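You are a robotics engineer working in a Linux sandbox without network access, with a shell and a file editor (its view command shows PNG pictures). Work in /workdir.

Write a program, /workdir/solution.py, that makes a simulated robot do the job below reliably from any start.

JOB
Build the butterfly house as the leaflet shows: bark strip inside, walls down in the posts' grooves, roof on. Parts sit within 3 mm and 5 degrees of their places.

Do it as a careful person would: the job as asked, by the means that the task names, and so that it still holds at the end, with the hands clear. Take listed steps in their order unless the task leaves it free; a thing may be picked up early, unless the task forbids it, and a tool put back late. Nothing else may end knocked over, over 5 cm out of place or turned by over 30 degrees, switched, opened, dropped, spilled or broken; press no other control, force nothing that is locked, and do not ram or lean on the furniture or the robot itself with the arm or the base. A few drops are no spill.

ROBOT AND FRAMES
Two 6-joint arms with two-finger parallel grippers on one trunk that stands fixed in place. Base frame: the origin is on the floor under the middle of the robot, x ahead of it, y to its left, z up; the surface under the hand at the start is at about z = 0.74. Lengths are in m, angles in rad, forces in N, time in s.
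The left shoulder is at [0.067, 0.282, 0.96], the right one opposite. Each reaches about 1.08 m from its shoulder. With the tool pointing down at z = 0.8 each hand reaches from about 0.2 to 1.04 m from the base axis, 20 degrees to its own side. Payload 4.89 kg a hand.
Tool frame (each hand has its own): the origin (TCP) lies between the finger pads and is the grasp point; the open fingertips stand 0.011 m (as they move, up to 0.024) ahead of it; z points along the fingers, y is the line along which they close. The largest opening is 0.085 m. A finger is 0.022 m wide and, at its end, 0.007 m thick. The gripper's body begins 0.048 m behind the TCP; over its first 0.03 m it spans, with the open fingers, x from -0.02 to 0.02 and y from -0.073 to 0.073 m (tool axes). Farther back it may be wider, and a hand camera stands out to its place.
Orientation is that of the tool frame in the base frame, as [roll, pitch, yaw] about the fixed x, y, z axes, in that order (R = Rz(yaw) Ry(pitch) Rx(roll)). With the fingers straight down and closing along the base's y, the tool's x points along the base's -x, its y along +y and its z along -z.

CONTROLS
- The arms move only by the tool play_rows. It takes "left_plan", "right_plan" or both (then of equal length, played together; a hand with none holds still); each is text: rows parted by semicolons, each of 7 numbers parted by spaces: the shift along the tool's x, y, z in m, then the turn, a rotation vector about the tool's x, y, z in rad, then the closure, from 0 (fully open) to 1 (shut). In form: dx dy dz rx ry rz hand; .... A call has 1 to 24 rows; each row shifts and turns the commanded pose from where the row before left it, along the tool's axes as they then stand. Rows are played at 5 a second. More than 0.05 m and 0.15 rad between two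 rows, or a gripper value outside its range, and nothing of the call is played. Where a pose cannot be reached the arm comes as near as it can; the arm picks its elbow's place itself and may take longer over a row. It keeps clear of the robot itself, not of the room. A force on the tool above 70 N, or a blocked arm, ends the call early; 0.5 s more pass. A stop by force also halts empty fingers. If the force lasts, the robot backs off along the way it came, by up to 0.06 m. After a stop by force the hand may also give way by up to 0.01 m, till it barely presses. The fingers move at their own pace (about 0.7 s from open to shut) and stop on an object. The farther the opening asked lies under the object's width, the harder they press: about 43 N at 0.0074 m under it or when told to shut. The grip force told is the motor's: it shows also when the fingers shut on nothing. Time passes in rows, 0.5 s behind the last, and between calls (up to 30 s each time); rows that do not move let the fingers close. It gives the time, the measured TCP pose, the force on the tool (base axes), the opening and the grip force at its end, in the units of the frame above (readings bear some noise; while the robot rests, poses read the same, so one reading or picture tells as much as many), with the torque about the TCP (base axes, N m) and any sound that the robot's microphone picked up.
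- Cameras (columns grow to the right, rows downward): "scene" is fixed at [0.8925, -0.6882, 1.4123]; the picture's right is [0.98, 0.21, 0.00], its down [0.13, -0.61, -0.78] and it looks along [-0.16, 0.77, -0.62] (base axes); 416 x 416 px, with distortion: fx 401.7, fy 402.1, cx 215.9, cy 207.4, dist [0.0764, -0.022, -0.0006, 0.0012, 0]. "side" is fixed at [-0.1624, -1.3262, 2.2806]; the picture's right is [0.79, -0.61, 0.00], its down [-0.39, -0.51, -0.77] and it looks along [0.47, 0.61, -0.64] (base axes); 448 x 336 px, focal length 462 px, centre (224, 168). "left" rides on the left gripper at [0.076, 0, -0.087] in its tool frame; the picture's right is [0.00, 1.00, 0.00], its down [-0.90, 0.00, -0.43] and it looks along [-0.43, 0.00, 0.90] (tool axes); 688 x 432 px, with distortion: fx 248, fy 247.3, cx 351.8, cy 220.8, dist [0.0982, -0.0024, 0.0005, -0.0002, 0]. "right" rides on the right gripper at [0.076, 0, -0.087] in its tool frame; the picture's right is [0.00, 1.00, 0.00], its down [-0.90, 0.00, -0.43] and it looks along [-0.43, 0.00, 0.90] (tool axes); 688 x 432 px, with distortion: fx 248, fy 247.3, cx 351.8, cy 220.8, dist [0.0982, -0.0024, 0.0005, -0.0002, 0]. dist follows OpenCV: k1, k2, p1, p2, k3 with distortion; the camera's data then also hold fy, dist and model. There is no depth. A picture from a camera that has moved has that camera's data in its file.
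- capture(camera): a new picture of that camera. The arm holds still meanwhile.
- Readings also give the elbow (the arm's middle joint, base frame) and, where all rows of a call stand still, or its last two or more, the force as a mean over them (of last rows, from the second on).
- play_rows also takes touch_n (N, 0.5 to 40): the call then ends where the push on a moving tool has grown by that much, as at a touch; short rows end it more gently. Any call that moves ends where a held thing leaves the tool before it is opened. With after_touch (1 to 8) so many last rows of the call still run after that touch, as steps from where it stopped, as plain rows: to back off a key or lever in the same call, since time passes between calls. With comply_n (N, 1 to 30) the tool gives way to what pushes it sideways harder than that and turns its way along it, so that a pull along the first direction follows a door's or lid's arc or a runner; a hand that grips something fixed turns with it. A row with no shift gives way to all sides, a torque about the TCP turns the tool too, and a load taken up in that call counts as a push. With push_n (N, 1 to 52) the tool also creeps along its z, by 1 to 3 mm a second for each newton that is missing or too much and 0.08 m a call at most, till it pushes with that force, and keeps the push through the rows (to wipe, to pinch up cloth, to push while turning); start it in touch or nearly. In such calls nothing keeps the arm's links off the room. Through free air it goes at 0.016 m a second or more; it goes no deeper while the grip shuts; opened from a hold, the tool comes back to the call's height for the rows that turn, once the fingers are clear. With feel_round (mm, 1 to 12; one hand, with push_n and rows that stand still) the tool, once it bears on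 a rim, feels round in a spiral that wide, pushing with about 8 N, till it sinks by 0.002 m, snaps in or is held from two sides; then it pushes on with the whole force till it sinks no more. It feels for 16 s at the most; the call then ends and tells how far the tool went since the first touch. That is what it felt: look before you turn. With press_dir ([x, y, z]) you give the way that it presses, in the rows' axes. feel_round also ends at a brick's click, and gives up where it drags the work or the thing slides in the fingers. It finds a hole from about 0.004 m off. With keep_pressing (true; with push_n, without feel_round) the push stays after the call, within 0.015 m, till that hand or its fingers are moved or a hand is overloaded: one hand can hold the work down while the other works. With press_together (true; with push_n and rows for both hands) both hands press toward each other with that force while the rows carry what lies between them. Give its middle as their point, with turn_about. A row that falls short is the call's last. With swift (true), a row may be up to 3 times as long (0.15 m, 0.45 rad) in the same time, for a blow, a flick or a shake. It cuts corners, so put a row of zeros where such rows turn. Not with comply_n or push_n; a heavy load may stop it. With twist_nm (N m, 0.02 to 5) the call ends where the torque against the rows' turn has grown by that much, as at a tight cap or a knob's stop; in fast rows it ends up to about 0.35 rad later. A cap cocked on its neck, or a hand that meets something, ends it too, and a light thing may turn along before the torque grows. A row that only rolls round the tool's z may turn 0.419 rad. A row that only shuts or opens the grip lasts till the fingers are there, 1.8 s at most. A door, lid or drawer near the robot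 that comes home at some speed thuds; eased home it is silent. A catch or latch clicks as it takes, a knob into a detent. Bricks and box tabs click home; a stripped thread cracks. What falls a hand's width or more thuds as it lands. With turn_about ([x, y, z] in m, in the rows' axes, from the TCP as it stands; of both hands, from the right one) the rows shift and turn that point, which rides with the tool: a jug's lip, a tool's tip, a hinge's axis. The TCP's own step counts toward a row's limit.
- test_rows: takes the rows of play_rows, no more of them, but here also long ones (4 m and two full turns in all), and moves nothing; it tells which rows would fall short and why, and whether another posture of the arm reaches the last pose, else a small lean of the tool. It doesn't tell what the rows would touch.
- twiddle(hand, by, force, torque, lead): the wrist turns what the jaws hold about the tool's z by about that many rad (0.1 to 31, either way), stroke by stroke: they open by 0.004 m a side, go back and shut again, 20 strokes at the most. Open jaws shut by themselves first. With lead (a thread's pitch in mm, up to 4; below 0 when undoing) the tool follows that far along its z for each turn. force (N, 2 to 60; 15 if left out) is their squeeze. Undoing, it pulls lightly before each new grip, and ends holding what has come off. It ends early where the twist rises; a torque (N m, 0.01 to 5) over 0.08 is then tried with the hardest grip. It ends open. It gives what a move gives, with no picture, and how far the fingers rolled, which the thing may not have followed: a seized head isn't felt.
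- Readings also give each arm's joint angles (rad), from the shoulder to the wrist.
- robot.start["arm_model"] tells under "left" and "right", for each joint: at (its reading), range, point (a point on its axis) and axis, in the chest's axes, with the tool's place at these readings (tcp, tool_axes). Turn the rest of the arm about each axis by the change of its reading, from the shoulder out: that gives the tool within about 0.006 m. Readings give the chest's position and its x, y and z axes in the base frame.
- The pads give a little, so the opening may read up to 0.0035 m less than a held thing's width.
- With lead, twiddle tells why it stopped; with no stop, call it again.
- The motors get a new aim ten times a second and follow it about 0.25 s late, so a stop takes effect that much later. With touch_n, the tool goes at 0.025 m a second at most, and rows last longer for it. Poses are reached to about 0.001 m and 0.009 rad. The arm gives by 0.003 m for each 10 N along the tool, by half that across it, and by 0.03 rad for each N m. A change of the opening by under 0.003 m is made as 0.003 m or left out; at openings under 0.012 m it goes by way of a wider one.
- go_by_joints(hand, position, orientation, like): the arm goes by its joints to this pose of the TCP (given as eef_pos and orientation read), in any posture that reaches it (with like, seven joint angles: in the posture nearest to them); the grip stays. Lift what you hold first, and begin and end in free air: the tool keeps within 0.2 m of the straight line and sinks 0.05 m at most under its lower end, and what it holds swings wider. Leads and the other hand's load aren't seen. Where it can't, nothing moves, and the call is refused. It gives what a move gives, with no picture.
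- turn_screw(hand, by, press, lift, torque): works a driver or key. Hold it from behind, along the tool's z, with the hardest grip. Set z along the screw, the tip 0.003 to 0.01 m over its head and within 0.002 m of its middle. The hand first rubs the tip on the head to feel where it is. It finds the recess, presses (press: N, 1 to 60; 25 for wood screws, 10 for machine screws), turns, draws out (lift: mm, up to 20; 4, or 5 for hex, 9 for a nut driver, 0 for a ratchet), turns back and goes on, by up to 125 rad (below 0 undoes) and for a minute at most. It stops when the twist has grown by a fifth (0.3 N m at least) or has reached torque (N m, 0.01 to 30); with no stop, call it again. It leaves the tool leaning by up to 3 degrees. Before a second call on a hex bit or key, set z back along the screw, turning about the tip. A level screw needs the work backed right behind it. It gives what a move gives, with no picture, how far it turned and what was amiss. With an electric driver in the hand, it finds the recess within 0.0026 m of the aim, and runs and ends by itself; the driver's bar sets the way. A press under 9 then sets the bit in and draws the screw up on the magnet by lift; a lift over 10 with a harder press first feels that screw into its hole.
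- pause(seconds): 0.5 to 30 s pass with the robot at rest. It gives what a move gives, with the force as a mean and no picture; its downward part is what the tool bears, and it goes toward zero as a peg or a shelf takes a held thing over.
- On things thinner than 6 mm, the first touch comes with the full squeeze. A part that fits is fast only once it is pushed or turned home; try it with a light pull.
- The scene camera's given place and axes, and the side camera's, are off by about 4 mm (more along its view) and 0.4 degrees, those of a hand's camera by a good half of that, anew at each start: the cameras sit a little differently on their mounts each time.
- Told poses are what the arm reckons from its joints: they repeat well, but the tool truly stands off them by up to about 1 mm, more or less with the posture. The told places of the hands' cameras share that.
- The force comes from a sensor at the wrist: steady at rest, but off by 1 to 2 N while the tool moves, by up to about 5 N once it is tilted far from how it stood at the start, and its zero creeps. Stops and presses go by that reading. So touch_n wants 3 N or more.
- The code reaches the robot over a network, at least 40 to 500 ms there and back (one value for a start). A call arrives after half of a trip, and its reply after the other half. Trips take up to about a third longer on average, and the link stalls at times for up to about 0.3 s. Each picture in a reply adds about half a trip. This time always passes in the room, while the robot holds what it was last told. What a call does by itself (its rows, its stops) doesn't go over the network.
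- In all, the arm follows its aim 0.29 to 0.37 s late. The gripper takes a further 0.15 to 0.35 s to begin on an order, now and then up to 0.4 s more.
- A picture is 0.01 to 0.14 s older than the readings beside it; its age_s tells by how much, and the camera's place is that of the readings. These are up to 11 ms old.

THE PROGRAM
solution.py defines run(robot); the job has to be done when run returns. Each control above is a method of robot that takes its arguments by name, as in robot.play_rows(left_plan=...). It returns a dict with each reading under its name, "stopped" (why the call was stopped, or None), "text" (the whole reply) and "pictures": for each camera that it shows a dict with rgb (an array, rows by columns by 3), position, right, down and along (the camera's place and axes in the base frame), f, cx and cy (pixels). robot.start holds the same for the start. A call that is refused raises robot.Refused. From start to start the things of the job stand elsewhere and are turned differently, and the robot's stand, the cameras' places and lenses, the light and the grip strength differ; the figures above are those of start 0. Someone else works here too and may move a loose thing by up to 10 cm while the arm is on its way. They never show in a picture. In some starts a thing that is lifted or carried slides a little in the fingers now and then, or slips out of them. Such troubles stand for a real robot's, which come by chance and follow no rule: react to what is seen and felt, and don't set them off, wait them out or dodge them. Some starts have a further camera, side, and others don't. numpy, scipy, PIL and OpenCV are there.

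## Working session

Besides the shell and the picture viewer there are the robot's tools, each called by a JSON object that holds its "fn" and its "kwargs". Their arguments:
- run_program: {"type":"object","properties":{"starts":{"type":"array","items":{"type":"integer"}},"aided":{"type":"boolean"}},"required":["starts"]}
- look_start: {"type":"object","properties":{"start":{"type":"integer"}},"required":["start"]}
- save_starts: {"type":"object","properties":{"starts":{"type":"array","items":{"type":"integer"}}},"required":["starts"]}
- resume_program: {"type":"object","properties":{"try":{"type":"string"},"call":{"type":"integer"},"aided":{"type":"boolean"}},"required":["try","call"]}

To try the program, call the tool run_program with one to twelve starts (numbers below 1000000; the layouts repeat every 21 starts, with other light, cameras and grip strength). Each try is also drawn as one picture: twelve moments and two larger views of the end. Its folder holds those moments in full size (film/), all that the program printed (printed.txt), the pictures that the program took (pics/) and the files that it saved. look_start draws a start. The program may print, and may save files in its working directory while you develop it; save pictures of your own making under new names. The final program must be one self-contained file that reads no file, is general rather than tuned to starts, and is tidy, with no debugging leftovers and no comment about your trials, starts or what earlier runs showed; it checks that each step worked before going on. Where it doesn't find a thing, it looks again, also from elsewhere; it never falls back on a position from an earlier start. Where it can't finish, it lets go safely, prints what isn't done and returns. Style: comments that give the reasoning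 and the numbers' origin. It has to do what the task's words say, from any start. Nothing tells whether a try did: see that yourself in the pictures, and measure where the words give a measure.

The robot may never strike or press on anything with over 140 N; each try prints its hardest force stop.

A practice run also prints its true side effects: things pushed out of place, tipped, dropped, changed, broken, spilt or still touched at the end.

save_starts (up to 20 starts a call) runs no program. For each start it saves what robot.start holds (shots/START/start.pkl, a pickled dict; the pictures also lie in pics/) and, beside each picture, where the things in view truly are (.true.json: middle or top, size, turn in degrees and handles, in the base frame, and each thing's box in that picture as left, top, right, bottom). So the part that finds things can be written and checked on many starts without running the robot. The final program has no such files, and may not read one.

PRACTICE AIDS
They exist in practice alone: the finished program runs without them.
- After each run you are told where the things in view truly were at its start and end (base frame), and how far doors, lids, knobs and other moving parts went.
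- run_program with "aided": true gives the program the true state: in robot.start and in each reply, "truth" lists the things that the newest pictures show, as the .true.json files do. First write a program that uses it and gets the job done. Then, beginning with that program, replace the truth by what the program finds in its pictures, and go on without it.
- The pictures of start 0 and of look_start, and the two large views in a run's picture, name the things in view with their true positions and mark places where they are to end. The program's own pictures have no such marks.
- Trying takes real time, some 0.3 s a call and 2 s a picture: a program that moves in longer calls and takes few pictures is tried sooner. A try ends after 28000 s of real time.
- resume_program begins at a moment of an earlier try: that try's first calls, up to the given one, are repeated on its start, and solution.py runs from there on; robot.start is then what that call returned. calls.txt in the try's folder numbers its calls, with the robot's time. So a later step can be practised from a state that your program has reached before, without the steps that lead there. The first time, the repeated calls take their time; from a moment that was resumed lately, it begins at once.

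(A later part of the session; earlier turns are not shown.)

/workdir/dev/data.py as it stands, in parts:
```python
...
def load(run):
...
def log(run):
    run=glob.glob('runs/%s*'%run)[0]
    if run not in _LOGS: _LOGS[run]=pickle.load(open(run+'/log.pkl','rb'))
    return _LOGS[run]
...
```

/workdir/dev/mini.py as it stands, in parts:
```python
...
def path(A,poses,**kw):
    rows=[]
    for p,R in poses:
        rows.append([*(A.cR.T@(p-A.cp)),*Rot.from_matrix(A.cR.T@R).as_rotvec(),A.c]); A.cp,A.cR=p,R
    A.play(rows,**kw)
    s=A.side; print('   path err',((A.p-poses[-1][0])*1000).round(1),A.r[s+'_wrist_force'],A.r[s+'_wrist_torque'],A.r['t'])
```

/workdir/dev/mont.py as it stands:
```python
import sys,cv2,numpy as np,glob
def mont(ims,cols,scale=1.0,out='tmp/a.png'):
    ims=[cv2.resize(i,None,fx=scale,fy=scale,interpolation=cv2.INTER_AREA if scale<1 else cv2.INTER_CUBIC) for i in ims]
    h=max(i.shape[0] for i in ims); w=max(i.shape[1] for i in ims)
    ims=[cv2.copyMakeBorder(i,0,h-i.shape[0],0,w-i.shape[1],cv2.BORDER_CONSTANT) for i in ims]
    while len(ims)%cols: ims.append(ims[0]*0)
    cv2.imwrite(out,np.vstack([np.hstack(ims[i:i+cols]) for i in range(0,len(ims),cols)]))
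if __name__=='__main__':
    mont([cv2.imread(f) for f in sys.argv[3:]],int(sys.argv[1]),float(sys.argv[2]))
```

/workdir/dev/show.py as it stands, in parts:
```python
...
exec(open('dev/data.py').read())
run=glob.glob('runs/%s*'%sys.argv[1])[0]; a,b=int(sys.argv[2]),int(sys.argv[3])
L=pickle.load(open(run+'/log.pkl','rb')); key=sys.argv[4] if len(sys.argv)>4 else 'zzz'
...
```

{"fn": "run_program", "kwargs": {"starts": [0,1,2,4,6,7,9,10,12,14], "aided": true}}

```text
start 0: the program ran to its end; ended at 489 s after 216 calls; force stops 0; side effects: none; picture: runs/021_start0/film.png
truly, at the start (base frame, m): cedar floor board middle [0.692, -0.128, 0.75], turned -171.0 degrees; grooved post middle [0.907, 0.353, 0.822], turned 80.0 degrees; grooved post middle [0.897, 0.299, 0.822], turned 170.0 degrees; grooved post middle [0.887, 0.245, 0.822], turned 80.0 degrees; grooved post middle [0.877, 0.191, 0.822], turned -10.0 degrees; bark strip middle [0.971, 0.344, 0.792], turned 119.0 degrees; yellow wall panel middle [0.852, -0.127, 0.807], turned -102.0 degrees; green wall panel middle [0.827, -0.245, 0.807], turned -102.0 degrees; green wall panel middle [0.96, -0.15, 0.807], turned -102.0 degrees; blue wall panel middle [0.934, -0.268, 0.807], turned -102.0 degrees; red roof middle [0.708, 0.226, 0.778], turned 126.0 degrees; post holder middle [0.886, 0.24, 0.755], turned -100.0 degrees; wall holder middle [0.893, -0.197, 0.755], turned -102.0 degrees
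truly, at the end (base frame, m): cedar floor board middle [0.694, -0.124, 0.75], turned -172.0 degrees; grooved post middle [0.732, -0.073, 0.813], turned -172.0 degrees; grooved post middle [0.656, -0.175, 0.812], turned 8.0 degrees; grooved post middle [0.745, -0.162, 0.812], turned 98.0 degrees; grooved post middle [0.643, -0.086, 0.812], turned -82.0 degrees; bark strip middle [0.694, -0.124, 0.797], turned 8.0 degrees; yellow wall panel middle [0.687, -0.08, 0.819], turned -172.0 degrees; green wall panel middle [0.739, -0.118, 0.819], turned -82.0 degrees; green wall panel middle [0.649, -0.131, 0.819], turned 99.0 degrees; blue wall panel middle [0.701, -0.168, 0.819], turned -171.0 degrees; red roof middle [0.695, -0.123, 0.907], turned 98.0 degrees
calls 217 pictures 40 cpu 26

start 1: the program ran to its end; ended at 262 s after 107 calls; force stops 0; side effects: house post is still touched; picture: runs/021_start1/film.png
truly, at the start (base frame, m): cedar floor board middle [0.836, -0.126, 0.75], turned 87.0 degrees; grooved post middle [0.89, 0.261, 0.822], turned 105.0 degrees; grooved post middle [0.905, 0.208, 0.822], turned -165.0 degrees; grooved post middle [0.919, 0.155, 0.822], turned 105.0 degrees; grooved post middle [0.934, 0.102, 0.822], turned 15.0 degrees; bark strip middle [0.712, -0.148, 0.792], turned 106.0 degrees; yellow wall panel middle [0.701, -0.412, 0.807], turned -75.0 degrees; green wall panel middle [0.731, -0.528, 0.807], turned -75.0 degrees; green wall panel middle [0.807, -0.384, 0.807], turned -75.0 degrees; blue wall panel middle [0.837, -0.5, 0.807], turned -75.0 degrees; red roof middle [0.743, 0.098, 0.778], turned -82.0 degrees; wall holder middle [0.769, -0.456, 0.755], turned -75.0 degrees
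truly, at the end (base frame, m): cedar floor board middle [0.798, -0.125, 0.75], turned 77.0 degrees; grooved post middle [0.738, -0.159, 0.814], turned -13.0 degrees; grooved post middle [0.764, -0.072, 0.813], turned -103.0 degrees; grooved post middle [0.851, -0.092, 0.813], turned 167.0 degrees; grooved post middle [0.883, -0.181, 0.887], turned 80.0 degrees; bark strip middle [0.795, -0.125, 0.798], turned -103.0 degrees; yellow wall panel middle [0.701, -0.412, 0.807], turned -75.0 degrees; green wall panel middle [0.731, -0.528, 0.807], turned -75.0 degrees; green wall panel middle [0.807, -0.384, 0.807], turned -75.0 degrees; blue wall panel middle [0.837, -0.5, 0.807], turned -75.0 degrees; red roof middle [0.743, 0.098, 0.778], turned -82.0 degrees; post holder middle [0.812, -0.166, 0.852], turned -8.0 degrees; leaflet middle [1.187, -0.225, 0.873], turned -91.0 degrees; wall holder middle [0.769, -0.456, 0.755], turned -75.0 degrees
Not finished: the house is not where it was
calls 108 pictures 24 cpu 21

start 2: the program ran to its end; ended at 520 s after 227 calls; force stops 0; side effects: none; picture: runs/021_start2/film.png
truly, at the start (base frame, m): cedar floor board middle [0.79, -0.114, 0.75], turned 83.0 degrees; grooved post middle [0.903, 0.38, 0.822], turned 104.0 degrees; grooved post middle [0.916, 0.326, 0.822], turned -166.0 degrees; grooved post middle [0.929, 0.273, 0.822], turned 104.0 degrees; grooved post middle [0.943, 0.219, 0.822], turned 14.0 degrees; bark strip middle [0.933, 0.029, 0.792], turned 95.0 degrees; yellow wall panel middle [0.75, -0.311, 0.807], turned -86.0 degrees; green wall panel middle [0.758, -0.431, 0.807], turned -86.0 degrees; green wall panel middle [0.86, -0.304, 0.807], turned -86.0 degrees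; blue wall panel middle [0.868, -0.424, 0.807], turned -86.0 degrees; red roof middle [0.734, 0.21, 0.778], turned 102.0 degrees; post holder middle [0.931, 0.268, 0.755], turned -76.0 degrees
truly, at the end (base frame, m): cedar floor board middle [0.779, -0.101, 0.75], turned 84.0 degrees; grooved post middle [0.729, -0.14, 0.812], turned -7.0 degrees; grooved post middle [0.739, -0.051, 0.812], turned -96.0 degrees; grooved post middle [0.829, -0.061, 0.812], turned 173.0 degrees; grooved post middle [0.819, -0.151, 0.812], turned 83.0 degrees; bark strip middle [0.779, -0.101, 0.797], turned 83.0 degrees; yellow wall panel middle [0.735, -0.095, 0.819], turned 84.0 degrees; green wall panel middle [0.784, -0.056, 0.819], turned 173.0 degrees; green wall panel middle [0.774, -0.145, 0.819], turned -7.0 degrees; blue wall panel middle [0.824, -0.106, 0.819], turned -97.0 degrees; red roof middle [0.779, -0.1, 0.906], turned 84.0 degrees
calls 228 pictures 42 cpu 27

start 4: the program ran to its end; ended at 611 s after 238 calls; force stops 0; side effects: none; picture: runs/021_start4/film.png
truly, at the start (base frame, m): cedar floor board middle [0.73, -0.008, 0.75], turned -119.0 degrees; grooved post middle [0.902, 0.337, 0.822], turned 99.0 degrees; grooved post middle [0.911, 0.282, 0.822], turned -171.0 degrees; grooved post middle [0.92, 0.228, 0.822], turned 99.0 degrees; grooved post middle [0.929, 0.174, 0.822], turned 9.0 degrees; bark strip middle [1.019, 0.093, 0.792], turned 141.0 degrees; yellow wall panel middle [0.824, -0.215, 0.807], turned -100.0 degrees; green wall panel middle [0.804, -0.333, 0.807], turned -100.0 degrees; green wall panel middle [0.933, -0.233, 0.807], turned -100.0 degrees; blue wall panel middle [0.913, -0.352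, 0.807], turned -100.0 degrees; red roof middle [0.726, 0.3, 0.778], turned 12.0 degrees; wall holder middle [0.868, -0.283, 0.755], turned -100.0 degrees
truly, at the end (base frame, m): cedar floor board middle [0.731, -0.009, 0.75], turned -120.0 degrees; grooved post middle [0.67, -0.026, 0.812], turned -30.0 degrees; grooved post middle [0.715, 0.052, 0.812], turned -119.0 degrees; grooved post middle [0.793, 0.007, 0.812], turned 150.0 degrees; grooved post middle [0.748, -0.071, 0.812], turned 60.0 degrees; bark strip middle [0.732, -0.009, 0.797], turned 60.0 degrees; yellow wall panel middle [0.692, 0.013, 0.819], turned 60.0 degrees; green wall panel middle [0.753, 0.03, 0.819], turned 150.0 degrees; green wall panel middle [0.71, -0.049, 0.819], turned -29.0 degrees; blue wall panel middle [0.771, -0.032, 0.819], turned -120.0 degrees; red roof middle [0.755, 0.241, 0.778], turned 10.0 degrees; post holder middle [0.92, 0.223, 0.755], turned -81.0 degrees
Not finished: the left hand was stopped on its way
calls 239 pictures 42 cpu 26

start 6: the program ran to its end; ended at 232 s after 85 calls; force stops 0; side effects: none; picture: runs/021_start6/film.png
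truly, at the start (base frame, m): cedar floor board middle [0.869, -0.091, 0.75], turned 87.0 degrees; grooved post middle [0.89, 0.298, 0.822], turned 95.0 degrees; grooved post middle [0.895, 0.243, 0.822], turned -175.0 degrees; grooved post middle [0.9, 0.188, 0.822], turned 95.0 degrees; grooved post middle [0.905, 0.133, 0.822], turned 5.0 degrees; bark strip middle [0.986, 0.07, 0.792], turned 33.0 degrees; yellow wall panel middle [0.815, -0.25, 0.807], turned -93.0 degrees; green wall panel middle [0.809, -0.37, 0.807], turned -93.0 degrees; green wall panel middle [0.925, -0.255, 0.807], turned -93.0 degrees; blue wall panel middle [0.919, -0.375, 0.807], turned -93.0 degrees; red roof middle [0.739, 0.133, 0.778], turned 29.0 degrees; wall holder middle [0.867, -0.312, 0.755], turned -93.0 degrees; post holder middle [0.9, 0.183, 0.755], turned -85.0 degrees
truly, at the end (base frame, m): cedar floor board middle [0.868, -0.093, 0.75], turned 86.0 degrees; grooved post middle [0.82, -0.135, 0.812], turned -4.0 degrees; grooved post middle [0.827, -0.046, 0.812], turned -94.0 degrees; grooved post middle [0.879, 0.253, 0.782], turned -1.0 degrees; grooved post middle [0.905, 0.133, 0.822], turned 5.0 degrees; bark strip middle [0.868, -0.094, 0.797], turned 86.0 degrees; yellow wall panel middle [0.815, -0.25, 0.807], turned -93.0 degrees; green wall panel middle [0.809, -0.37, 0.807], turned -93.0 degrees; green wall panel middle [0.925, -0.255, 0.807], turned -93.0 degrees; blue wall panel middle [0.919, -0.375, 0.807], turned -93.0 degrees; red roof middle [0.739, 0.133, 0.778], turned 29.0 degrees; post holder middle [0.9, 0.183, 0.755], turned -85.0 degrees; leaflet middle [1.163, -0.066, 0.873], turned -79.0 degrees
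Not finished: the left hand was stopped on its way
calls 86 pictures 20 cpu 19

start 7: the program ran to its end; ended at 145 s after 59 calls; force stops 0; side effects: house bark is still touched; picture: runs/021_start7/film.png
truly, at the start (base frame, m): cedar floor board middle [0.731, -0.095, 0.75], turned -155.0 degrees; grooved post middle [0.925, 0.221, 0.822], turned 85.0 degrees; grooved post middle [0.921, 0.166, 0.822], turned 175.0 degrees; grooved post middle [0.916, 0.111, 0.822], turned 85.0 degrees; grooved post middle [0.912, 0.057, 0.822], turned -5.0 degrees; bark strip middle [0.874, -0.209, 0.792], turned 141.0 degrees; yellow wall panel middle [0.8, -0.37, 0.807], turned -67.0 degrees; green wall panel middle [0.848, -0.48, 0.807], turned -67.0 degrees; green wall panel middle [0.901, -0.327, 0.807], turned -67.0 degrees; blue wall panel middle [0.949, -0.437, 0.807], turned -67.0 degrees; red roof middle [0.74, 0.168, 0.778], turned -116.0 degrees; wall holder middle [0.874, -0.404, 0.755], turned -67.0 degrees; post holder middle [0.916, 0.106, 0.755], turned -95.0 degrees
truly, at the end (base frame, m): cedar floor board middle [0.726, -0.103, 0.75], turned -155.0 degrees; grooved post middle [0.925, 0.221, 0.822], turned 85.0 degrees; grooved post middle [0.921, 0.166, 0.822], turned 175.0 degrees; grooved post middle [0.916, 0.111, 0.822], turned 85.0 degrees; grooved post middle [0.912, 0.057, 0.822], turned -5.0 degrees; bark strip middle [0.728, -0.111, 0.844], turned -156.0 degrees; yellow wall panel middle [0.8, -0.37, 0.807], turned -67.0 degrees; green wall panel middle [0.848, -0.48, 0.807], turned -67.0 degrees; green wall panel middle [0.901, -0.327, 0.807], turned -67.0 degrees; blue wall panel middle [0.949, -0.437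, 0.807], turned -67.0 degrees; red roof middle [0.74, 0.168, 0.778], turned -116.0 degrees; post holder middle [0.916, 0.106, 0.755], turned -95.0 degrees; wall holder middle [0.874, -0.404, 0.755], turned -67.0 degrees; leaflet middle [1.165, -0.01, 0.873], turned -94.0 degrees
Not finished: the bark strip does not go in
calls 60 pictures 16 cpu 16

start 9: the program ran to its end; ended at 568 s after 222 calls; force stops 0; side effects: none; picture: runs/021_start9/film.png
truly, at the start (base frame, m): cedar floor board middle [0.81, -0.057, 0.75], turned 84.0 degrees; grooved post middle [0.931, 0.347, 0.822], turned 86.0 degrees; grooved post middle [0.928, 0.292, 0.822], turned 176.0 degrees; grooved post middle [0.924, 0.237, 0.822], turned 86.0 degrees; grooved post middle [0.921, 0.183, 0.822], turned -4.0 degrees; bark strip middle [0.665, 0.007, 0.792], turned 35.0 degrees; yellow wall panel middle [0.888, -0.262, 0.807], turned -106.0 degrees; green wall panel middle [0.854, -0.377, 0.807], turned -106.0 degrees; green wall panel middle [0.993, -0.293, 0.807], turned -106.0 degrees; blue wall panel middle [0.959, -0.409, 0.807], turned -106.0 degrees; red roof middle [0.763, 0.151, 0.778], turned -93.0 degrees; post holder middle [0.924, 0.232, 0.755], turned -94.0 degrees
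truly, at the end (base frame, m): cedar floor board middle [0.799, -0.048, 0.75], turned 84.0 degrees; grooved post middle [0.749, -0.088, 0.812], turned -5.0 degrees; grooved post middle [0.758, 0.001, 0.812], turned -96.0 degrees; grooved post middle [0.848, -0.008, 0.812], turned 174.0 degrees; grooved post middle [0.839, -0.097, 0.812], turned 84.0 degrees; bark strip middle [0.799, -0.048, 0.797], turned 84.0 degrees; yellow wall panel middle [0.753, -0.044, 0.819], turned 84.0 degrees; green wall panel middle [0.794, -0.092, 0.819], turned 175.0 degrees; green wall panel middle [0.802, -0.003, 0.819], turned 174.0 degrees; blue wall panel middle [0.843, -0.053, 0.819], turned -95.0 degrees; red roof middle [0.798, -0.048, 0.906], turned 84.0 degrees
calls 223 pictures 40 cpu 26

start 10: the program ran to its end; ended at 569 s after 227 calls; force stops 0; side effects: none; picture: runs/021_start10/film.png
truly, at the start (base frame, m): cedar floor board middle [0.889, -0.119, 0.75], turned -176.0 degrees; grooved post middle [0.912, 0.266, 0.822], turned 85.0 degrees; grooved post middle [0.908, 0.211, 0.822], turned 175.0 degrees; grooved post middle [0.903, 0.156, 0.822], turned 85.0 degrees; grooved post middle [0.898, 0.101, 0.822], turned -5.0 degrees; bark strip middle [0.733, -0.03, 0.792], turned -164.0 degrees; yellow wall panel middle [0.756, -0.304, 0.807], turned -76.0 degrees; green wall panel middle [0.786, -0.42, 0.807], turned -76.0 degrees; green wall panel middle [0.863, -0.277, 0.807], turned -76.0 degrees; blue wall panel middle [0.893, -0.393, 0.807], turned -76.0 degrees; red roof middle [0.737, 0.196, 0.778], turned -175.0 degrees; wall holder middle [0.825, -0.349, 0.755], turned -76.0 degrees; post holder middle [0.902, 0.151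, 0.755], turned -95.0 degrees
truly, at the end (base frame, m): cedar floor board middle [0.886, -0.121, 0.75], turned -175.0 degrees; grooved post middle [0.927, -0.073, 0.812], turned -175.0 degrees; grooved post middle [0.838, -0.08, 0.812], turned -86.0 degrees; grooved post middle [0.934, -0.163, 0.812], turned 95.0 degrees; grooved post middle [0.845, -0.17, 0.812], turned 5.0 degrees; bark strip middle [0.886, -0.121, 0.797], turned -175.0 degrees; yellow wall panel middle [0.882, -0.076, 0.819], turned -175.0 degrees; green wall panel middle [0.931, -0.117, 0.819], turned 94.0 degrees; green wall panel middle [0.841, -0.126, 0.819], turned -85.0 degrees; blue wall panel middle [0.889, -0.166, 0.819], turned -175.0 degrees; red roof middle [0.886, -0.121, 0.906], turned -175.0 degrees
calls 228 pictures 43 cpu 34

start 12: the program ran to its end; ended at 589 s after 219 calls; force stops 0; side effects: none; picture: runs/021_start12/film.png
truly, at the start (base frame, m): cedar floor board middle [0.858, -0.047, 0.75], turned -56.0 degrees; grooved post middle [0.919, 0.366, 0.822], turned 92.0 degrees; grooved post middle [0.922, 0.312, 0.822], turned -178.0 degrees; grooved post middle [0.924, 0.257, 0.822], turned 92.0 degrees; grooved post middle [0.926, 0.202, 0.822], turned 2.0 degrees; bark strip middle [1.016, 0.196, 0.792], turned 10.0 degrees; yellow wall panel middle [0.741, -0.247, 0.807], turned -98.0 degrees; green wall panel middle [0.723, -0.366, 0.807], turned -98.0 degrees; green wall panel middle [0.85, -0.263, 0.807], turned -98.0 degrees; blue wall panel middle [0.832, -0.382, 0.807], turned -98.0 degrees; red roof middle [0.744, 0.231, 0.778], turned -40.0 degrees; wall holder middle [0.786, -0.315, 0.755], turned -98.0 degrees
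truly, at the end (base frame, m): cedar floor board middle [0.847, -0.046, 0.75], turned -56.0 degrees; grooved post middle [0.909, -0.059, 0.812], turned 124.0 degrees; grooved post middle [0.784, -0.034, 0.812], turned -56.0 degrees; grooved post middle [0.859, 0.016, 0.812], turned -146.0 degrees; grooved post middle [0.834, -0.109, 0.812], turned 34.0 degrees; bark strip middle [0.847, -0.046, 0.797], turned -56.0 degrees; yellow wall panel middle [0.884, -0.022, 0.819], turned -56.0 degrees; green wall panel middle [0.821, -0.01, 0.819], turned -146.0 degrees; green wall panel middle [0.872, -0.084, 0.819], turned 34.0 degrees; blue wall panel middle [0.809, -0.071, 0.819], turned 124.0 degrees; red roof middle [0.846, -0.047, 0.906], turned -147.0 degrees
calls 220 pictures 40 cpu 26

start 14: the program ran to its end; ended at 503 s after 219 calls; force stops 0; side effects: none; picture: runs/021_start14/film.png
truly, at the start (base frame, m): cedar floor board middle [0.871, 0.016, 0.75], turned -13.0 degrees; grooved post middle [0.93, 0.402, 0.822], turned 99.0 degrees; grooved post middle [0.938, 0.348, 0.822], turned -171.0 degrees; grooved post middle [0.947, 0.294, 0.822], turned 99.0 degrees; grooved post middle [0.955, 0.239, 0.822], turned 9.0 degrees; bark strip middle [0.676, 0.08, 0.792], turned 84.0 degrees; yellow wall panel middle [0.81, -0.174, 0.807], turned -100.0 degrees; green wall panel middle [0.789, -0.292, 0.807], turned -100.0 degrees; green wall panel middle [0.918, -0.193, 0.807], turned -100.0 degrees; blue wall panel middle [0.898, -0.311, 0.807], turned -100.0 degrees; red roof middle [0.778, 0.348, 0.778], turned -93.0 degrees; wall holder middle [0.854, -0.243, 0.755], turned -100.0 degrees; post holder middle [0.947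, 0.289, 0.755], turned -81.0 degrees
truly, at the end (base frame, m): cedar floor board middle [0.864, 0.021, 0.75], turned -13.0 degrees; grooved post middle [0.81, -0.013, 0.812], turned -13.0 degrees; grooved post middle [0.83, 0.075, 0.812], turned -103.0 degrees; grooved post middle [0.918, 0.055, 0.812], turned 168.0 degrees; grooved post middle [0.898, -0.032, 0.812], turned 76.0 degrees; bark strip middle [0.864, 0.021, 0.797], turned -13.0 degrees; yellow wall panel middle [0.854, -0.022, 0.819], turned 167.0 degrees; green wall panel middle [0.82, 0.032, 0.819], turned -103.0 degrees; green wall panel middle [0.908, 0.011, 0.819], turned -102.0 degrees; blue wall panel middle [0.874, 0.065, 0.819], turned 168.0 degrees; red roof middle [0.864, 0.021, 0.906], turned 167.0 degrees
calls 220 pictures 41 cpu 27
```

```bash
cd /workdir; tail -2 runs/021_start1/notes.txt; echo; python dev/show.py 021_start1/ 96 107 post 2>/dev/null || true; tail -1 runs/021_start7/notes.txt; echo; python dev/show.py 021_start7 26 59 bark; python dev/show.py 021_start4 232 239 roof;  python dev/show.py 021_start6 80 86 post; grep -c again runs/021_*/notes.txt
```

```text
post 3 left cost 0.2 w 24 slant 30 [-1. -1.]@79; part 0.68 [0.4 0.8 -0.1 0.0 -0.0 -0.2]; held 0.80 [-0.2 0.3 -0.7 -0.2 0.3 0.0]; house 0.67 [-0.1 0.2 -0.1 0.0 0.0 0.0]; touch 1 err -0.6 F -0.2; slide 1 h -7.9 F [-0.2 -0.1  0.6]; home 1 0.3 F [-0.5  0.4  1.3]; house 0.52 [1.8 -1.9 -0.4 0.0 0.0 0.1]; seated 0.66 [-0.0 -0.3 -0.3 0.0 -0.3 -0.4]; 
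post 4 right cost 0.8 w 24 slant 40 [-1. -1.]@95; part 0.61 [-0.7 -0.1 -0.1 0.2 -0.1 2.8]; held 0.06 [0.0 0.3 19.7 -0.0 0.0 0.0]; house 0.03 [1.8 -1.4 0.1 0.0 0.0 -2.3]; 
bark strip right cost 0.0 w 12 slant 15 [-1. -1.]@25; part 0.67 [-0.6 0.0 -0.3 0.0 -0.3 -0.0]; held 0.61 [-0.2 0.3 0.1 -0.1 -0.7 -0.2]; house 0.70 [-0.6 -0.3 0.3 0.0 0.0 0.0]; touch 1 err -0.6 F -0.2; slide 0 h -1.3 F [0.4 0.5 0.9]; again 0.00; held 0.60 [-0.3 -0.1 0.0 -0.0 0.2 -0.2]; house 0.70 [-1.4 -0.9 0.2 0.0 0.0 -0.0]; touch 1 err -1.0 F 1.2; slide 0 h -1.4 F [0.4 0.3 0.5]; again 0.00; held 0.54 [-0.1 -0.2 0.2 -0.1 0.1 -0.2]; house 0.71 [-1.2 -1.6 -0.2 0.0 0.0 0.1]; touch 1 err -1.2 F 0.0; slide 0 h -1.2 F [0.7 0.5 0.1]; again 0.00; held 0.57 [-0.3 0.1 -0.4 -0.0 0.2 -0.1]; house 0.70 [-1.7 -1.0 0.3 0.0 0.0 0.1]; touch 1 err -1.1 F -0.2; slide 0 h -1.1 F [0.8 0.5 0.1]; again 0.00; held 0.62 [0.1 0.4 0.4 -0.0 0.1 -0.1]; house 0.70 [-1.3 -0.5 -0.2 0.0 0.0 0.0]; touch 1 err -1.2 F -0.1; slide 0 h -1.5 F [1.2 0.9 0.5]; again 0.00; 
26 77 r [0.861, -0.1985, 0.9002] [0.4, 0.7, 0.5] 0.0853  24  
27 78 r [0.8609, -0.1986, 0.9002] [0.7, 0.2, 0.8] 0.0853  1  
28 cap right ([0.874, -0.209, 0.792], 141.0, 0, [12.1, 0.3, 108.8])
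29 81 r [0.8609, -0.1986, 0.9002] [0.7, 0.3, 0.5] 0.022  2  
30 84 r [0.8727, -0.2086, 0.8378] [0.4, 0.8, 0.0] 0.022 12 7  
31 86 r [0.8727, -0.2086, 0.8378] [0.6, 1.2, 0.1] 0.0119  2  
32 88 r [0.8725, -0.2084, 0.8474] [0.4, 1.2, -0.9] 0.0119 20 2  
33 93 r [0.7421, -0.1218, 1.0363] [1.0, -0.5, -0.3] 0.0119  24  
34 95 r [0.7346, -0.1171, 0.8869] [0.6, -0.6, -0.1] 0.0119  6  
35 cap right ([0.734, -0.107, 0.843], -156.0, 13, [10.8, -0.6, 43.7])
36 98 r [0.7324, -0.1165, 0.8623] [0.7, -0.6, 0.0] 0.0119 12 3  
37 101 r [0.7364, -0.1127, 0.8554] [0.3, -0.8, -0.2] 0.0119 3.5 12 row 10 (right): touch 
38 104 r [0.7319, -0.1115, 0.8568] [0.4, 0.5, 0.9] 0.0119 8 13 row 11 (right): touch 
39 105 r [0.7321, -0.1118, 0.8876] [0.8, -0.2, -0.9] 0.0119  3  
40 cap right ([0.731, -0.105, 0.843], -155.0, 8, [11.1, 0.2, 43.7])
41 108 r [0.7314, -0.1185, 0.8622] [1.0, -0.4, -0.5] 0.0119 12 3  
42 111 r [0.735, -0.1147, 0.8552] [1.3, -0.5, 0.7] 0.0119 3.5 12 row 10 (right): touch 
43 114 r [0.7316, -0.1125, 0.8566] [0.4, 0.3, 0.5] 0.0119 8 13 row 11 (right): touch 
44 115 r [0.7316, -0.113, 0.8879] [0.5, 0.0, -0.7] 0.0119  3  
45 cap right ([0.731, -0.107, 0.843], -156.0, 8, [10.9, -0.2, 44.0])
46 118 r [0.7306, -0.1197, 0.862] [0.9, -0.3, -0.2] 0.0119 12 3  
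47 121 r [0.7339, -0.1167, 0.8551] [0.9, -0.5, -0.2] 0.0119 3.5 12 row 10 (right): touch 
48 124 r [0.7303, -0.1137, 0.8567] [0.7, 0.5, 0.1] 0.0119 8 13 row 11 (right): touch 
49 125 r [0.7303, -0.1138, 0.888] [0.6, 0.1, -0.1] 0.0119  3  
50 cap right ([0.73, -0.108, 0.843], -155.0, 7, [10.8, -0.2, 44.1])
51 128 r [0.7297, -0.1218, 0.8624] [0.7, -0.2, 0.2] 0.0119 12 3  
52 131 r [0.7329, -0.1184, 0.8551] [1.1, -0.2, 0.0] 0.0119 3.5 12 row 10 (right): touch 
53 134 r [0.7301, -0.1206, 0.8563] [0.8, 0.5, 0.1] 0.0119 8 13 row 10 (right): touch 
54 135 r [0.73, -0.1213, 0.8881] [0.3, -0.8, -1.0] 0.0119  3  
55 cap right ([0.729, -0.113, 0.844], -156.0, 11, [11.1, -0.1, 43.5])
56 138 r [0.729, -0.1226, 0.8621] [1.0, -0.6, 0.7] 0.0119 12 3  
57 141 r [0.7317, -0.1198, 0.8551] [0.8, 0.0, 0.6] 0.0119 3.5 12 row 9 (right): touch 
58 144 r [0.7276, -0.1159, 0.8565] [1.2, 0.9, 0.5] 0.0119 8 13 row 12 (right): touch 
59 145 r [0.7278, -0.1161, 0.8881] [0.8, -0.2, -0.2] 0.0119  3  
232 598 l [0.7096, 0.2966, 0.8828] [0.2, 0.0, 0.3] 0.0852  16  
233 cap left ([0.726, 0.3, 0.778], 12.0, 0, [11.1, -0.2, 105.6])
234 601 l [0.7095, 0.2967, 0.883] [-0.2, -0.1, 0.8] 0.0336  2  
235 605 l [0.7249, 0.2999, 0.8199] [0.2, 0.1, 0.7] 0.0336 12 7  
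236 606 l [0.7249, 0.2999, 0.82] [0.2, 0.0, 0.7] 0.024  2  
237 608 l [0.7249, 0.3003, 0.8302] [0.4, 0.0, -1.7] 0.024 20 2  
238 611 l [0.7428, 0.2016, 1.0174] [0.7, 0.5, 0.3] 0.0  20 row 11 (left): the held thing left the tool; the commanded pose is now the measured one 
80 cap left ([0.9, 0.188, 0.822], 95.0, 0, [34.1, 0.5, 113.7])
81 223 l [0.8965, 0.2251, 0.9348] [1.0, -0.1, -0.1] 0.0341  2  
82 226 l [0.8996, 0.188, 0.8817] [0.6, 0.6, 0.3] 0.0341 12 7  
83 228 l [0.8996, 0.1881, 0.8818] [0.8, 0.7, 0.4] 0.0239  2  
84 230 l [0.8999, 0.188, 0.9039] [0.3, 0.1, -1.1] 0.0239 20 3  
85 232 l [0.8997, 0.1881, 1.0181] [0.3, 0.1, -0.7] 0.0  24 row 4 (left): the held thing left the tool; the commanded pose is now the measured one 
runs/021_start0/notes.txt:0
runs/021_start1/notes.txt:0
runs/021_start10/notes.txt:0
runs/021_start12/notes.txt:0
runs/021_start14/notes.txt:1
runs/021_start2/notes.txt:1
runs/021_start4/notes.txt:2
runs/021_start6/notes.txt:0
runs/021_start7/notes.txt:1
runs/021_start9/notes.txt:0
```

```bash
cd /workdir; python dev/show.py 021_start1 1 0; sed -i "s/run=glob.glob('runs\/%s\*'%sys.argv\[1\])\[0\]/run=sorted(glob.glob('runs\/%s*'%sys.argv[1]))[0]/" dev/show.py; sed -i "s/run=glob.glob('runs\/%s\*'%run)\[0\]/run=sorted(glob.glob('runs\/%s*'%run))[0]/" dev/data.py; python dev/show.py 021_start1 99 107 'post'; for s in 14 2 4; do grep again runs/021_start$s/notes.txt | cut -c1-900; done; grep -h "w 79" runs/021_*/notes.txt
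```

```text
99 246 r [0.8914, 0.0942, 0.9303] [-0.2, -1.9, 0.0] 0.0853  8  
100 cap right ([0.934, 0.102, 0.822], 15.0, 0, [36.2, -3.4, 110.8])
101 248 r [0.8916, 0.0938, 0.9304] [0.0, -1.8, 0.0] 0.0335  2  
102 252 r [0.9332, 0.1016, 0.8817] [-0.2, -1.7, -0.4] 0.0335 12 8  
103 253 r [0.9333, 0.1015, 0.8817] [0.0, -2.4, -0.2] 0.0241  2  
104 255 r [0.9332, 0.1015, 0.903] [0.3, -1.5, -4.4] 0.0241 20 3  
105 261 r [0.8966, -0.1916, 0.9732] [9.8, -2.0, 14.7] 0.0302  24  
106 262 r [0.8963, -0.1911, 0.9199] [7.5, -2.5, 4.5] 0.0349  3  
107 cap right ([0.883, -0.181, 0.887], 80.0, 25, [19.6, 8.2, 30.2])
post 2 left cost 0.3 w 24 slant 15 [-1. -1.]@62; part 0.69 [0.5 -0.1 0.0 0.0 0.1 -0.0]; held 0.79 [-0.1 -0.7 0.0 0.1 0.5 0.1]; house 0.68 [0.6 0.0 -0.1 0.0 0.0 -0.0]; touch 1 err -0.5 F 1.5; slide 0 h -1.3 F [ 1.3 -1.5  0.6]; again 0.00; held 0.82 [-0.3 0.2 -0.1 -0.1 -0.1 0.0]; house 0.70 [0.1 -0.4 0.2 0.0 0.0 -0.0]; touch 1 err -0.5 F 0.7; slide 1 h -8.2 F [-0.1 -0.2  0.6]; home 1 -0.1 F [ 0.1 -1.   2.4]; house 0.69 [3.0 -2.4 -0.1 0.0 0.0 0.5]; seated 0.72 [0.0 0.0 -0.2 -0.0 0.1 -0.3]; 
bark strip left cost 0.7 w 12 slant 35 [-1. -1.]@25; part 0.77 [0.5 0.3 -0.2 0.1 -0.1 0.9]; held 0.69 [-0.2 -0.8 0.0 -0.1 -0.1 -0.1]; house 0.87 [1.4 0.2 0.1 0.0 0.0 -0.0]; touch 1 err -0.5 F 1.2; slide 0 h -1.4 F [ 2.3 -1.6 -0.9]; again 0.00; held 0.65 [0.3 0.2 0.1 -0.1 0.1 -0.1]; house 0.88 [2.0 1.1 0.2 0.0 0.0 0.1]; touch 1 err -0.7 F 1.1; slide 0 h -1.2 F [ 2.1 -1.4 -1.5]; again 0.00; held 0.66 [0.1 0.2 0.1 -0.0 -0.3 -0.1]; house 0.88 [0.7 0.5 -0.1 0.0 0.0 0.1]; touch 1 err -0.8 F -0.6; slide 1 h -8.4 F [ 0.7 -0.9 -0.9]; home 1 0.2 F [ 1.1 -1.6 -0.7]; house 0.75 [4.3 2.5 -0.0 0.0 0.0 -0.3]; seated 0.69 [0.0 -0.1 -0.7 -0.3 0.2 0.8]; 
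post 2 left cost 0.0 w 24 slant 15 [-1. -1.]@62; part 0.71 [0.5 1.2 0.1 0.1 -0.0 0.3]; held 0.74 [0.2 0.1 1.4 -0.2 -0.0 0.0]; house 0.64 [0.4 0.1 -0.3 0.0 0.0 0.1]; touch 1 err -0.5 F 0.1; slide 0 h -0.8 F [ 0.1 -0.1  0.3]; again 0.00; held 0.69 [0.0 -0.3 0.4 0.2 -0.2 0.1]; house 0.64 [0.8 0.5 0.0 0.0 0.0 -0.0]; touch 1 err -0.5 F -0.3; slide 1 h -8.3 F [ 0.   0.4 -0.1]; home 1 0.1 F [0.2 0.8 0.9]; house 0.62 [3.3 2.9 0.5 0.0 0.0 0.4]; seated 0.71 [0.1 0.1 -0.2 -0.1 0.0 0.0]; 
yellow wall right cost 0.0 w 6 slant 15 [1. 0.]@176; part 0.84 [0.9 -0.5 0.1 -0.0 -0.0 0.3]; held 0.74 [-0.3 -0.9 3.2 -0.3 -0.9 -0.3]; house 0.64 [-0.2 0.7 0.3 0.0 0.0 0.0]; peck -4.8 0.2 h -8.4; peck 1.0 0.0 h -16.9; home 1 14.7 F [0.  0.8 1.3]; again 0.00; held 0.82 [1.5 -0.1 0.1 -0.2 -0.6 0.0]; house 0.64 [0.3 0.5 -0.1 0.0 0.0 -0.1]; peck -2.2 0.2 h -9.1; peck 1.7 -0.4 h -18.6; home 1 14.8 F [0.5 0.9 1.9]; again 0.00; held 0.82 [0.4 -0.0 -0.4 -0.1 -1.0 -0.1]; house 0.65 [-0.3 -0.0 0.1 0.0 0.0 0.1]; peck -3.3 0.2 h -9.1; peck 2.1 -0.9 h -18.7; home 1 14.9 F [0.7 0.6 1.7]; again 0.00; held 0.82 [0.1 0.0 -0.1 -0.1 -0.1 -0.0]; house 0.66 [-0.0 0.6 0.2 0.0 0.0 0.2]; peck -3.2 -0.3 h -9.6; peck 2.3 -1.1 h -17.6; home 1 -0.3 F [-0.1  0.3  1.6]; house 0.64 [-0.8 0.3 -0.0 0.0 0.0 0.3]; seated 0.84 [-0.0 -0.1 0.3 0.1 -0.0 -0.3]; 
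green wall 1 right cost 6.4 w 79 slant 15 [1. 0.]@148; part 0.89 [1.1 -0.1 -0.0 0.1 0.0 0.0]; held 0.80 [-0.3 -0.5 -0.5 -0.2 -0.4 0.0]; house 0.63 [-0.0 -0.1 -0.1 0.0 0.0 -0.0]; peck -3.1 -0.2 h -8.9; peck 0.5 0.0 h -12.3; peck 2.6 1.2 h -17.6; home 0 0.2 F [ 1.   0.1 -0.8]; house 0.56 [-0.6 0.0 0.2 0.0 0.0 -0.1]; seated 0.83 [0.0 0.0 0.4 -0.0 0.1 -0.5]; 
```

```bash
cd /workdir; ls runs/021_start1/film; python dev/mont.py 3 0.9 $(ls runs/021_start1/film/* | tail -3) $(ls runs/021_start6/film/* | tail -1) $(ls runs/021_start4/film/* | tail -1) $(ls runs/021_start7/pics/*right.png | tail -1)
```

```text
00_0s.png
01_21s.png
02_35s.png
03_55s.png
04_93s.png
05_105s.png
06_127s.png
07_141s.png
08_169s.png
09_201s.png
10_225s.png
11_262s.png
```

View /workdir/tmp/a.png

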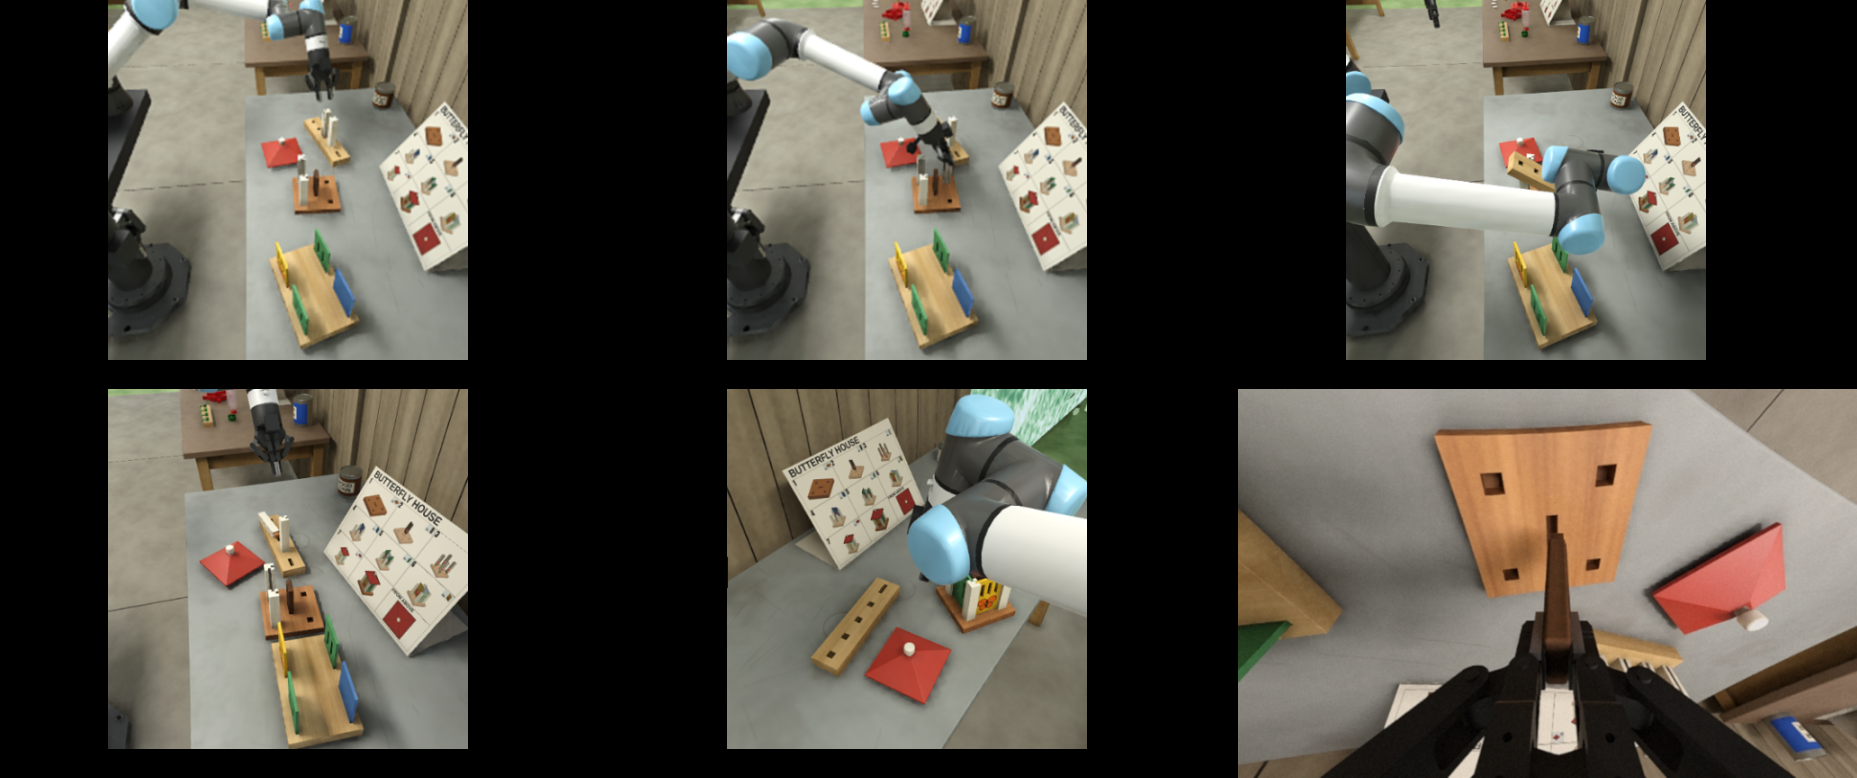

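```bash
cd /workdir; python dev/show.py 021_start4 180 228 yellow | cut -c1-150
```

```text
180 455 r [0.8248, -0.2146, 0.8661] [1.0, -0.6, -0.5] 0.0156 12 8  
181 457 r [0.8247, -0.2146, 0.8662] [1.2, -0.7, -0.1] 0.006  2  
182 459 r [0.8245, -0.2147, 0.8961] [1.0, -0.7, -0.8] 0.006 20 3  
183 465 r [0.7482, -0.0754, 1.056] [0.1, -0.6, -0.5] 0.006  24  
184 469 r [0.6876, 0.0031, 1.0183] [-1.1, 1.2, 0.8] 0.006  15  
185 cap right ([0.69, 0.009, 0.956], 60.0, 5, [15.4, -0.9, 60.7])
186 471 r [0.6889, 0.0042, 1.0088] [-0.2, 0.5, -0.2] 0.006 12 2  
187 473 r [0.6894, 0.0058, 1.0096] [-0.4, 0.7, 0.2] 0.006  3  
188 476 r [0.6901, 0.0062, 0.9974] [-0.4, 0.5, 0.3] 0.006 3.5 20 row 15 (right): touch 
189 478 r [0.6869, 0.0013, 0.9982] [0.2, 0.7, 0.1] 0.006  3  
190 481 r [0.6871, 0.0014, 0.9889] [-0.5, 0.9, -0.2] 0.006 3.5 10  
191 484 r [0.6942, 0.0149, 0.9799] [-0.4, 0.9, 0.8] 0.006 8 8  
192 486 r [0.6947, 0.0148, 0.9414] [-0.2, 1.0, 0.9] 0.006 8 20 row 11 (right): touch 
193 492 r [0.6948, 0.0149, 0.9122] [-0.2, 0.2, 0.6] 0.006 6 24  
194 496 r [0.6944, 0.0149, 0.8969] [0.0, 0.8, 1.3] 0.006 6 24 row 16 (right): touch 
195 499 r [0.6945, 0.0157, 1.0174] [-0.7, 0.6, 0.4] 0.006  8  
196 cap right ([0.694, 0.016, 0.955], 60.0, 1, [15.4, -0.1, 60.5])
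197 501 r [0.6885, 0.0043, 1.0093] [-0.6, 1.5, 0.1] 0.006 12 3  
198 503 r [0.6891, 0.0037, 1.0102] [-0.7, 1.4, -0.6] 0.006  3  
199 506 r [0.6886, 0.003, 0.9965] [0.1, 0.1, 0.3] 0.006 3.5 20 row 15 (right): touch 
200 508 r [0.6867, 0.0005, 0.9982] [0.2, 0.2, -0.4] 0.006  3  
201 511 r [0.6863, -0.0001, 0.987] [0.4, 0.9, 1.0] 0.006 3.5 10  
202 513 r [0.6933, 0.0135, 0.9793] [-0.5, 0.3, 0.4] 0.006 8 8  
203 516 r [0.6937, 0.0139, 0.9411] [-0.9, 0.7, 1.1] 0.006 8 20 row 11 (right): touch 
204 522 r [0.6934, 0.0142, 0.912] [-1.0, 0.9, 0.4] 0.006 6 24  
205 526 r [0.6938, 0.0143, 0.8971] [0.5, 0.9, 1.9] 0.006 6 24 row 16 (right): touch 
206 528 r [0.6938, 0.0149, 1.0185] [-0.4, 0.4, -0.5] 0.006  8  
207 cap right ([0.694, 0.016, 0.956], 60.0, 1, [15.3, 0.1, 60.6])
208 531 r [0.688, 0.0031, 1.0084] [-0.1, 0.7, -0.1] 0.006 12 3  
209 533 r [0.6878, 0.0031, 1.0101] [0.6, 0.8, 0.0] 0.006  3  
210 537 r [0.6881, 0.0031, 0.9963] [0.0, 0.5, 0.7] 0.006 3.5 20 row 15 (right): touch 
211 538 r [0.6852, -0.0004, 0.9979] [0.3, 1.1, 0.2] 0.006  3  
212 541 r [0.6848, -0.0009, 0.9867] [-0.1, 0.2, 0.1] 0.006 3.5 10  
213 544 r [0.6933, 0.0124, 0.9791] [0.4, 0.8, 0.0] 0.006 8 8  
214 546 r [0.6923, 0.0125, 0.9411] [0.7, 1.2, -0.2] 0.006 8 20 row 10 (right): touch 
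215 552 r [0.6925, 0.0128, 0.912] [0.1, 0.3, 1.1] 0.006 6 24  
216 556 r [0.6929, 0.0138, 0.8965] [0.7, 0.6, 1.7] 0.006 6 24 row 17 (right): touch 
217 559 r [0.6924, 0.0136, 1.0174] [0.2, 0.6, 0.2] 0.006  8  
218 cap right ([0.692, 0.015, 0.955], 60.0, 0, [14.8, -0.2, 60.6])
219 562 r [0.6882, 0.0033, 1.009] [0.4, 0.2, 0.2] 0.006 12 3  
220 563 r [0.6864, 0.0036, 1.0105] [0.3, 0.8, 0.1] 0.006  3  
221 567 r [0.6868, 0.0034, 0.996] [-0.1, 0.0, 0.6] 0.006 3.5 21 row 16 (right): touch 
222 569 r [0.6849, -0.0005, 0.9976] [-0.1, 1.3, 0.3] 0.006  3  
223 572 r [0.6841, -0.0004, 0.9878] [0.4, 0.1, 1.1] 0.006 3.5 10  
224 574 r [0.6921, 0.0126, 0.9804] [-0.8, -0.1, 0.5] 0.006 8 8  
225 579 r [0.6927, 0.0116, 0.8873] [0.1, 1.6, 0.9] 0.006 8 20  
226 582 r [0.6924, 0.0112, 0.8815] [-0.1, 0.3, 1.6] 0.006 6 9 row 9 (right): touch 
227 583 r [0.6924, 0.0112, 0.8814] [-0.2, 0.5, 0.5] 0.0161  2  
228 585 r [0.7002, 0.023, 0.9443] [-0.1, 0.7, 0.2] 0.0161  5  
```

```bash
cd /workdir; cat > dev/moved.py <<'E'
import sys
exec(open('dev/data.py').read())
for run in sorted(r for p in sys.argv[1:] for r in glob.glob('runs/%s*'%p)):
    if not os.path.exists(run+'/log.pkl'): continue
    L=pickle.load(open(run+'/log.pkl','rb')); seen={}; out=[]
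    for i,(n,kw,r) in enumerate(L):
        if n not in('capture','start'): continue
        for t in r.get('truth',[]):
            if t['name'] in('grooved post','green wall panel'): continue
            c=np.array(t['centre']); o=seen.get(t['name'])
            if o is not None and np.linalg.norm(c-o[1])>0.012 and abs(c[2]-o[1][2])<0.002 and c[2]<0.81 and abs(c[2]-.797)>.002 or (o is not None and t['name']=='leaflet' and np.linalg.norm(c-o[1])>.003): out.append((t['name'],o[0],i,((c-o[1])*1000).round().tolist(),t['yaw']-o[2]))
            seen[t['name']]=(i,c,t['yaw'])
    print(run,out,sorted(set(seen)-{'bark strip','cedar floor board','red roof','wall holder','post holder','leaflet','blue wall panel','yellow wall panel'}))
E
python dev/moved.py 013 014 016 020 021; grep -oh "held [0-9.]* \[[^]]*\]" runs/02[01]*/notes.txt | awk '{gsub(/[\[\]]/,""); if ($5>1.5||$5<-1.5) print}'
```

```text
runs/013_start11 [] ['white paint tin', 'wood stain tin']
runs/013_start5 [] ['white paint tin', 'wood stain tin']
runs/014_start13 [] ['white paint tin', 'wood stain tin']
runs/014_start16 [] ['white paint tin', 'wood stain tin']
runs/014_start18 [] ['white paint tin', 'wood stain tin']
runs/014_start19 [] ['wood stain tin']
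runs/014_start27 [] ['wood stain tin']
runs/014_start35 [] ['white paint tin', 'wood stain tin']
runs/016_start8 [] ['wood stain tin']
runs/020_start11 [] ['white paint tin', 'wood stain tin']
runs/020_start19 [] []
runs/020_start3 [] ['white paint tin', 'wood stain tin']
runs/021_start0 [] ['wood stain tin']
runs/021_start1 [('cedar floor board', 100, 107, [-39.0, 0.0, 0.0], -10.0)] ['wood stain tin']
runs/021_start10 [] ['white paint tin', 'wood stain tin']
runs/021_start12 [] ['wood stain tin']
runs/021_start14 [] ['white paint tin', 'wood stain tin']
runs/021_start2 [] ['white paint tin', 'wood stain tin']
runs/021_start4 [] ['white paint tin', 'wood stain tin']
runs/021_start6 [] ['wood stain tin']
runs/021_start7 [] []
runs/021_start9 [] ['white paint tin', 'wood stain tin']
held 0.69 -0.2 -0.7 7.7 -0.3 -1.1 0.2
held 0.77 1.5 -0.8 2.2 0.6 -0.8 -0.6
held 0.06 0.0 0.3 19.7 -0.0 0.0 0.0
held 0.44 -0.4 -0.2 3.5 -0.1 -0.0 -0.1
held 0.50 -0.1 -0.4 4.5 0.0 -0.7 -0.1
held 0.73 1.3 -0.5 3.2 0.4 -3.1 2.5
held 0.58 -0.3 1.1 3.2 0.1 -0.0 0.1
held 0.72 0.4 -0.0 17.1 -0.1 0.4 0.1
held 0.83 0.6 -0.6 5.0 -0.0 -2.1 -0.3
held 0.74 -0.3 -0.9 3.2 -0.3 -0.9 -0.3
held 0.69 -0.2 0.6 1.6 -0.1 -0.4 -0.1
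```

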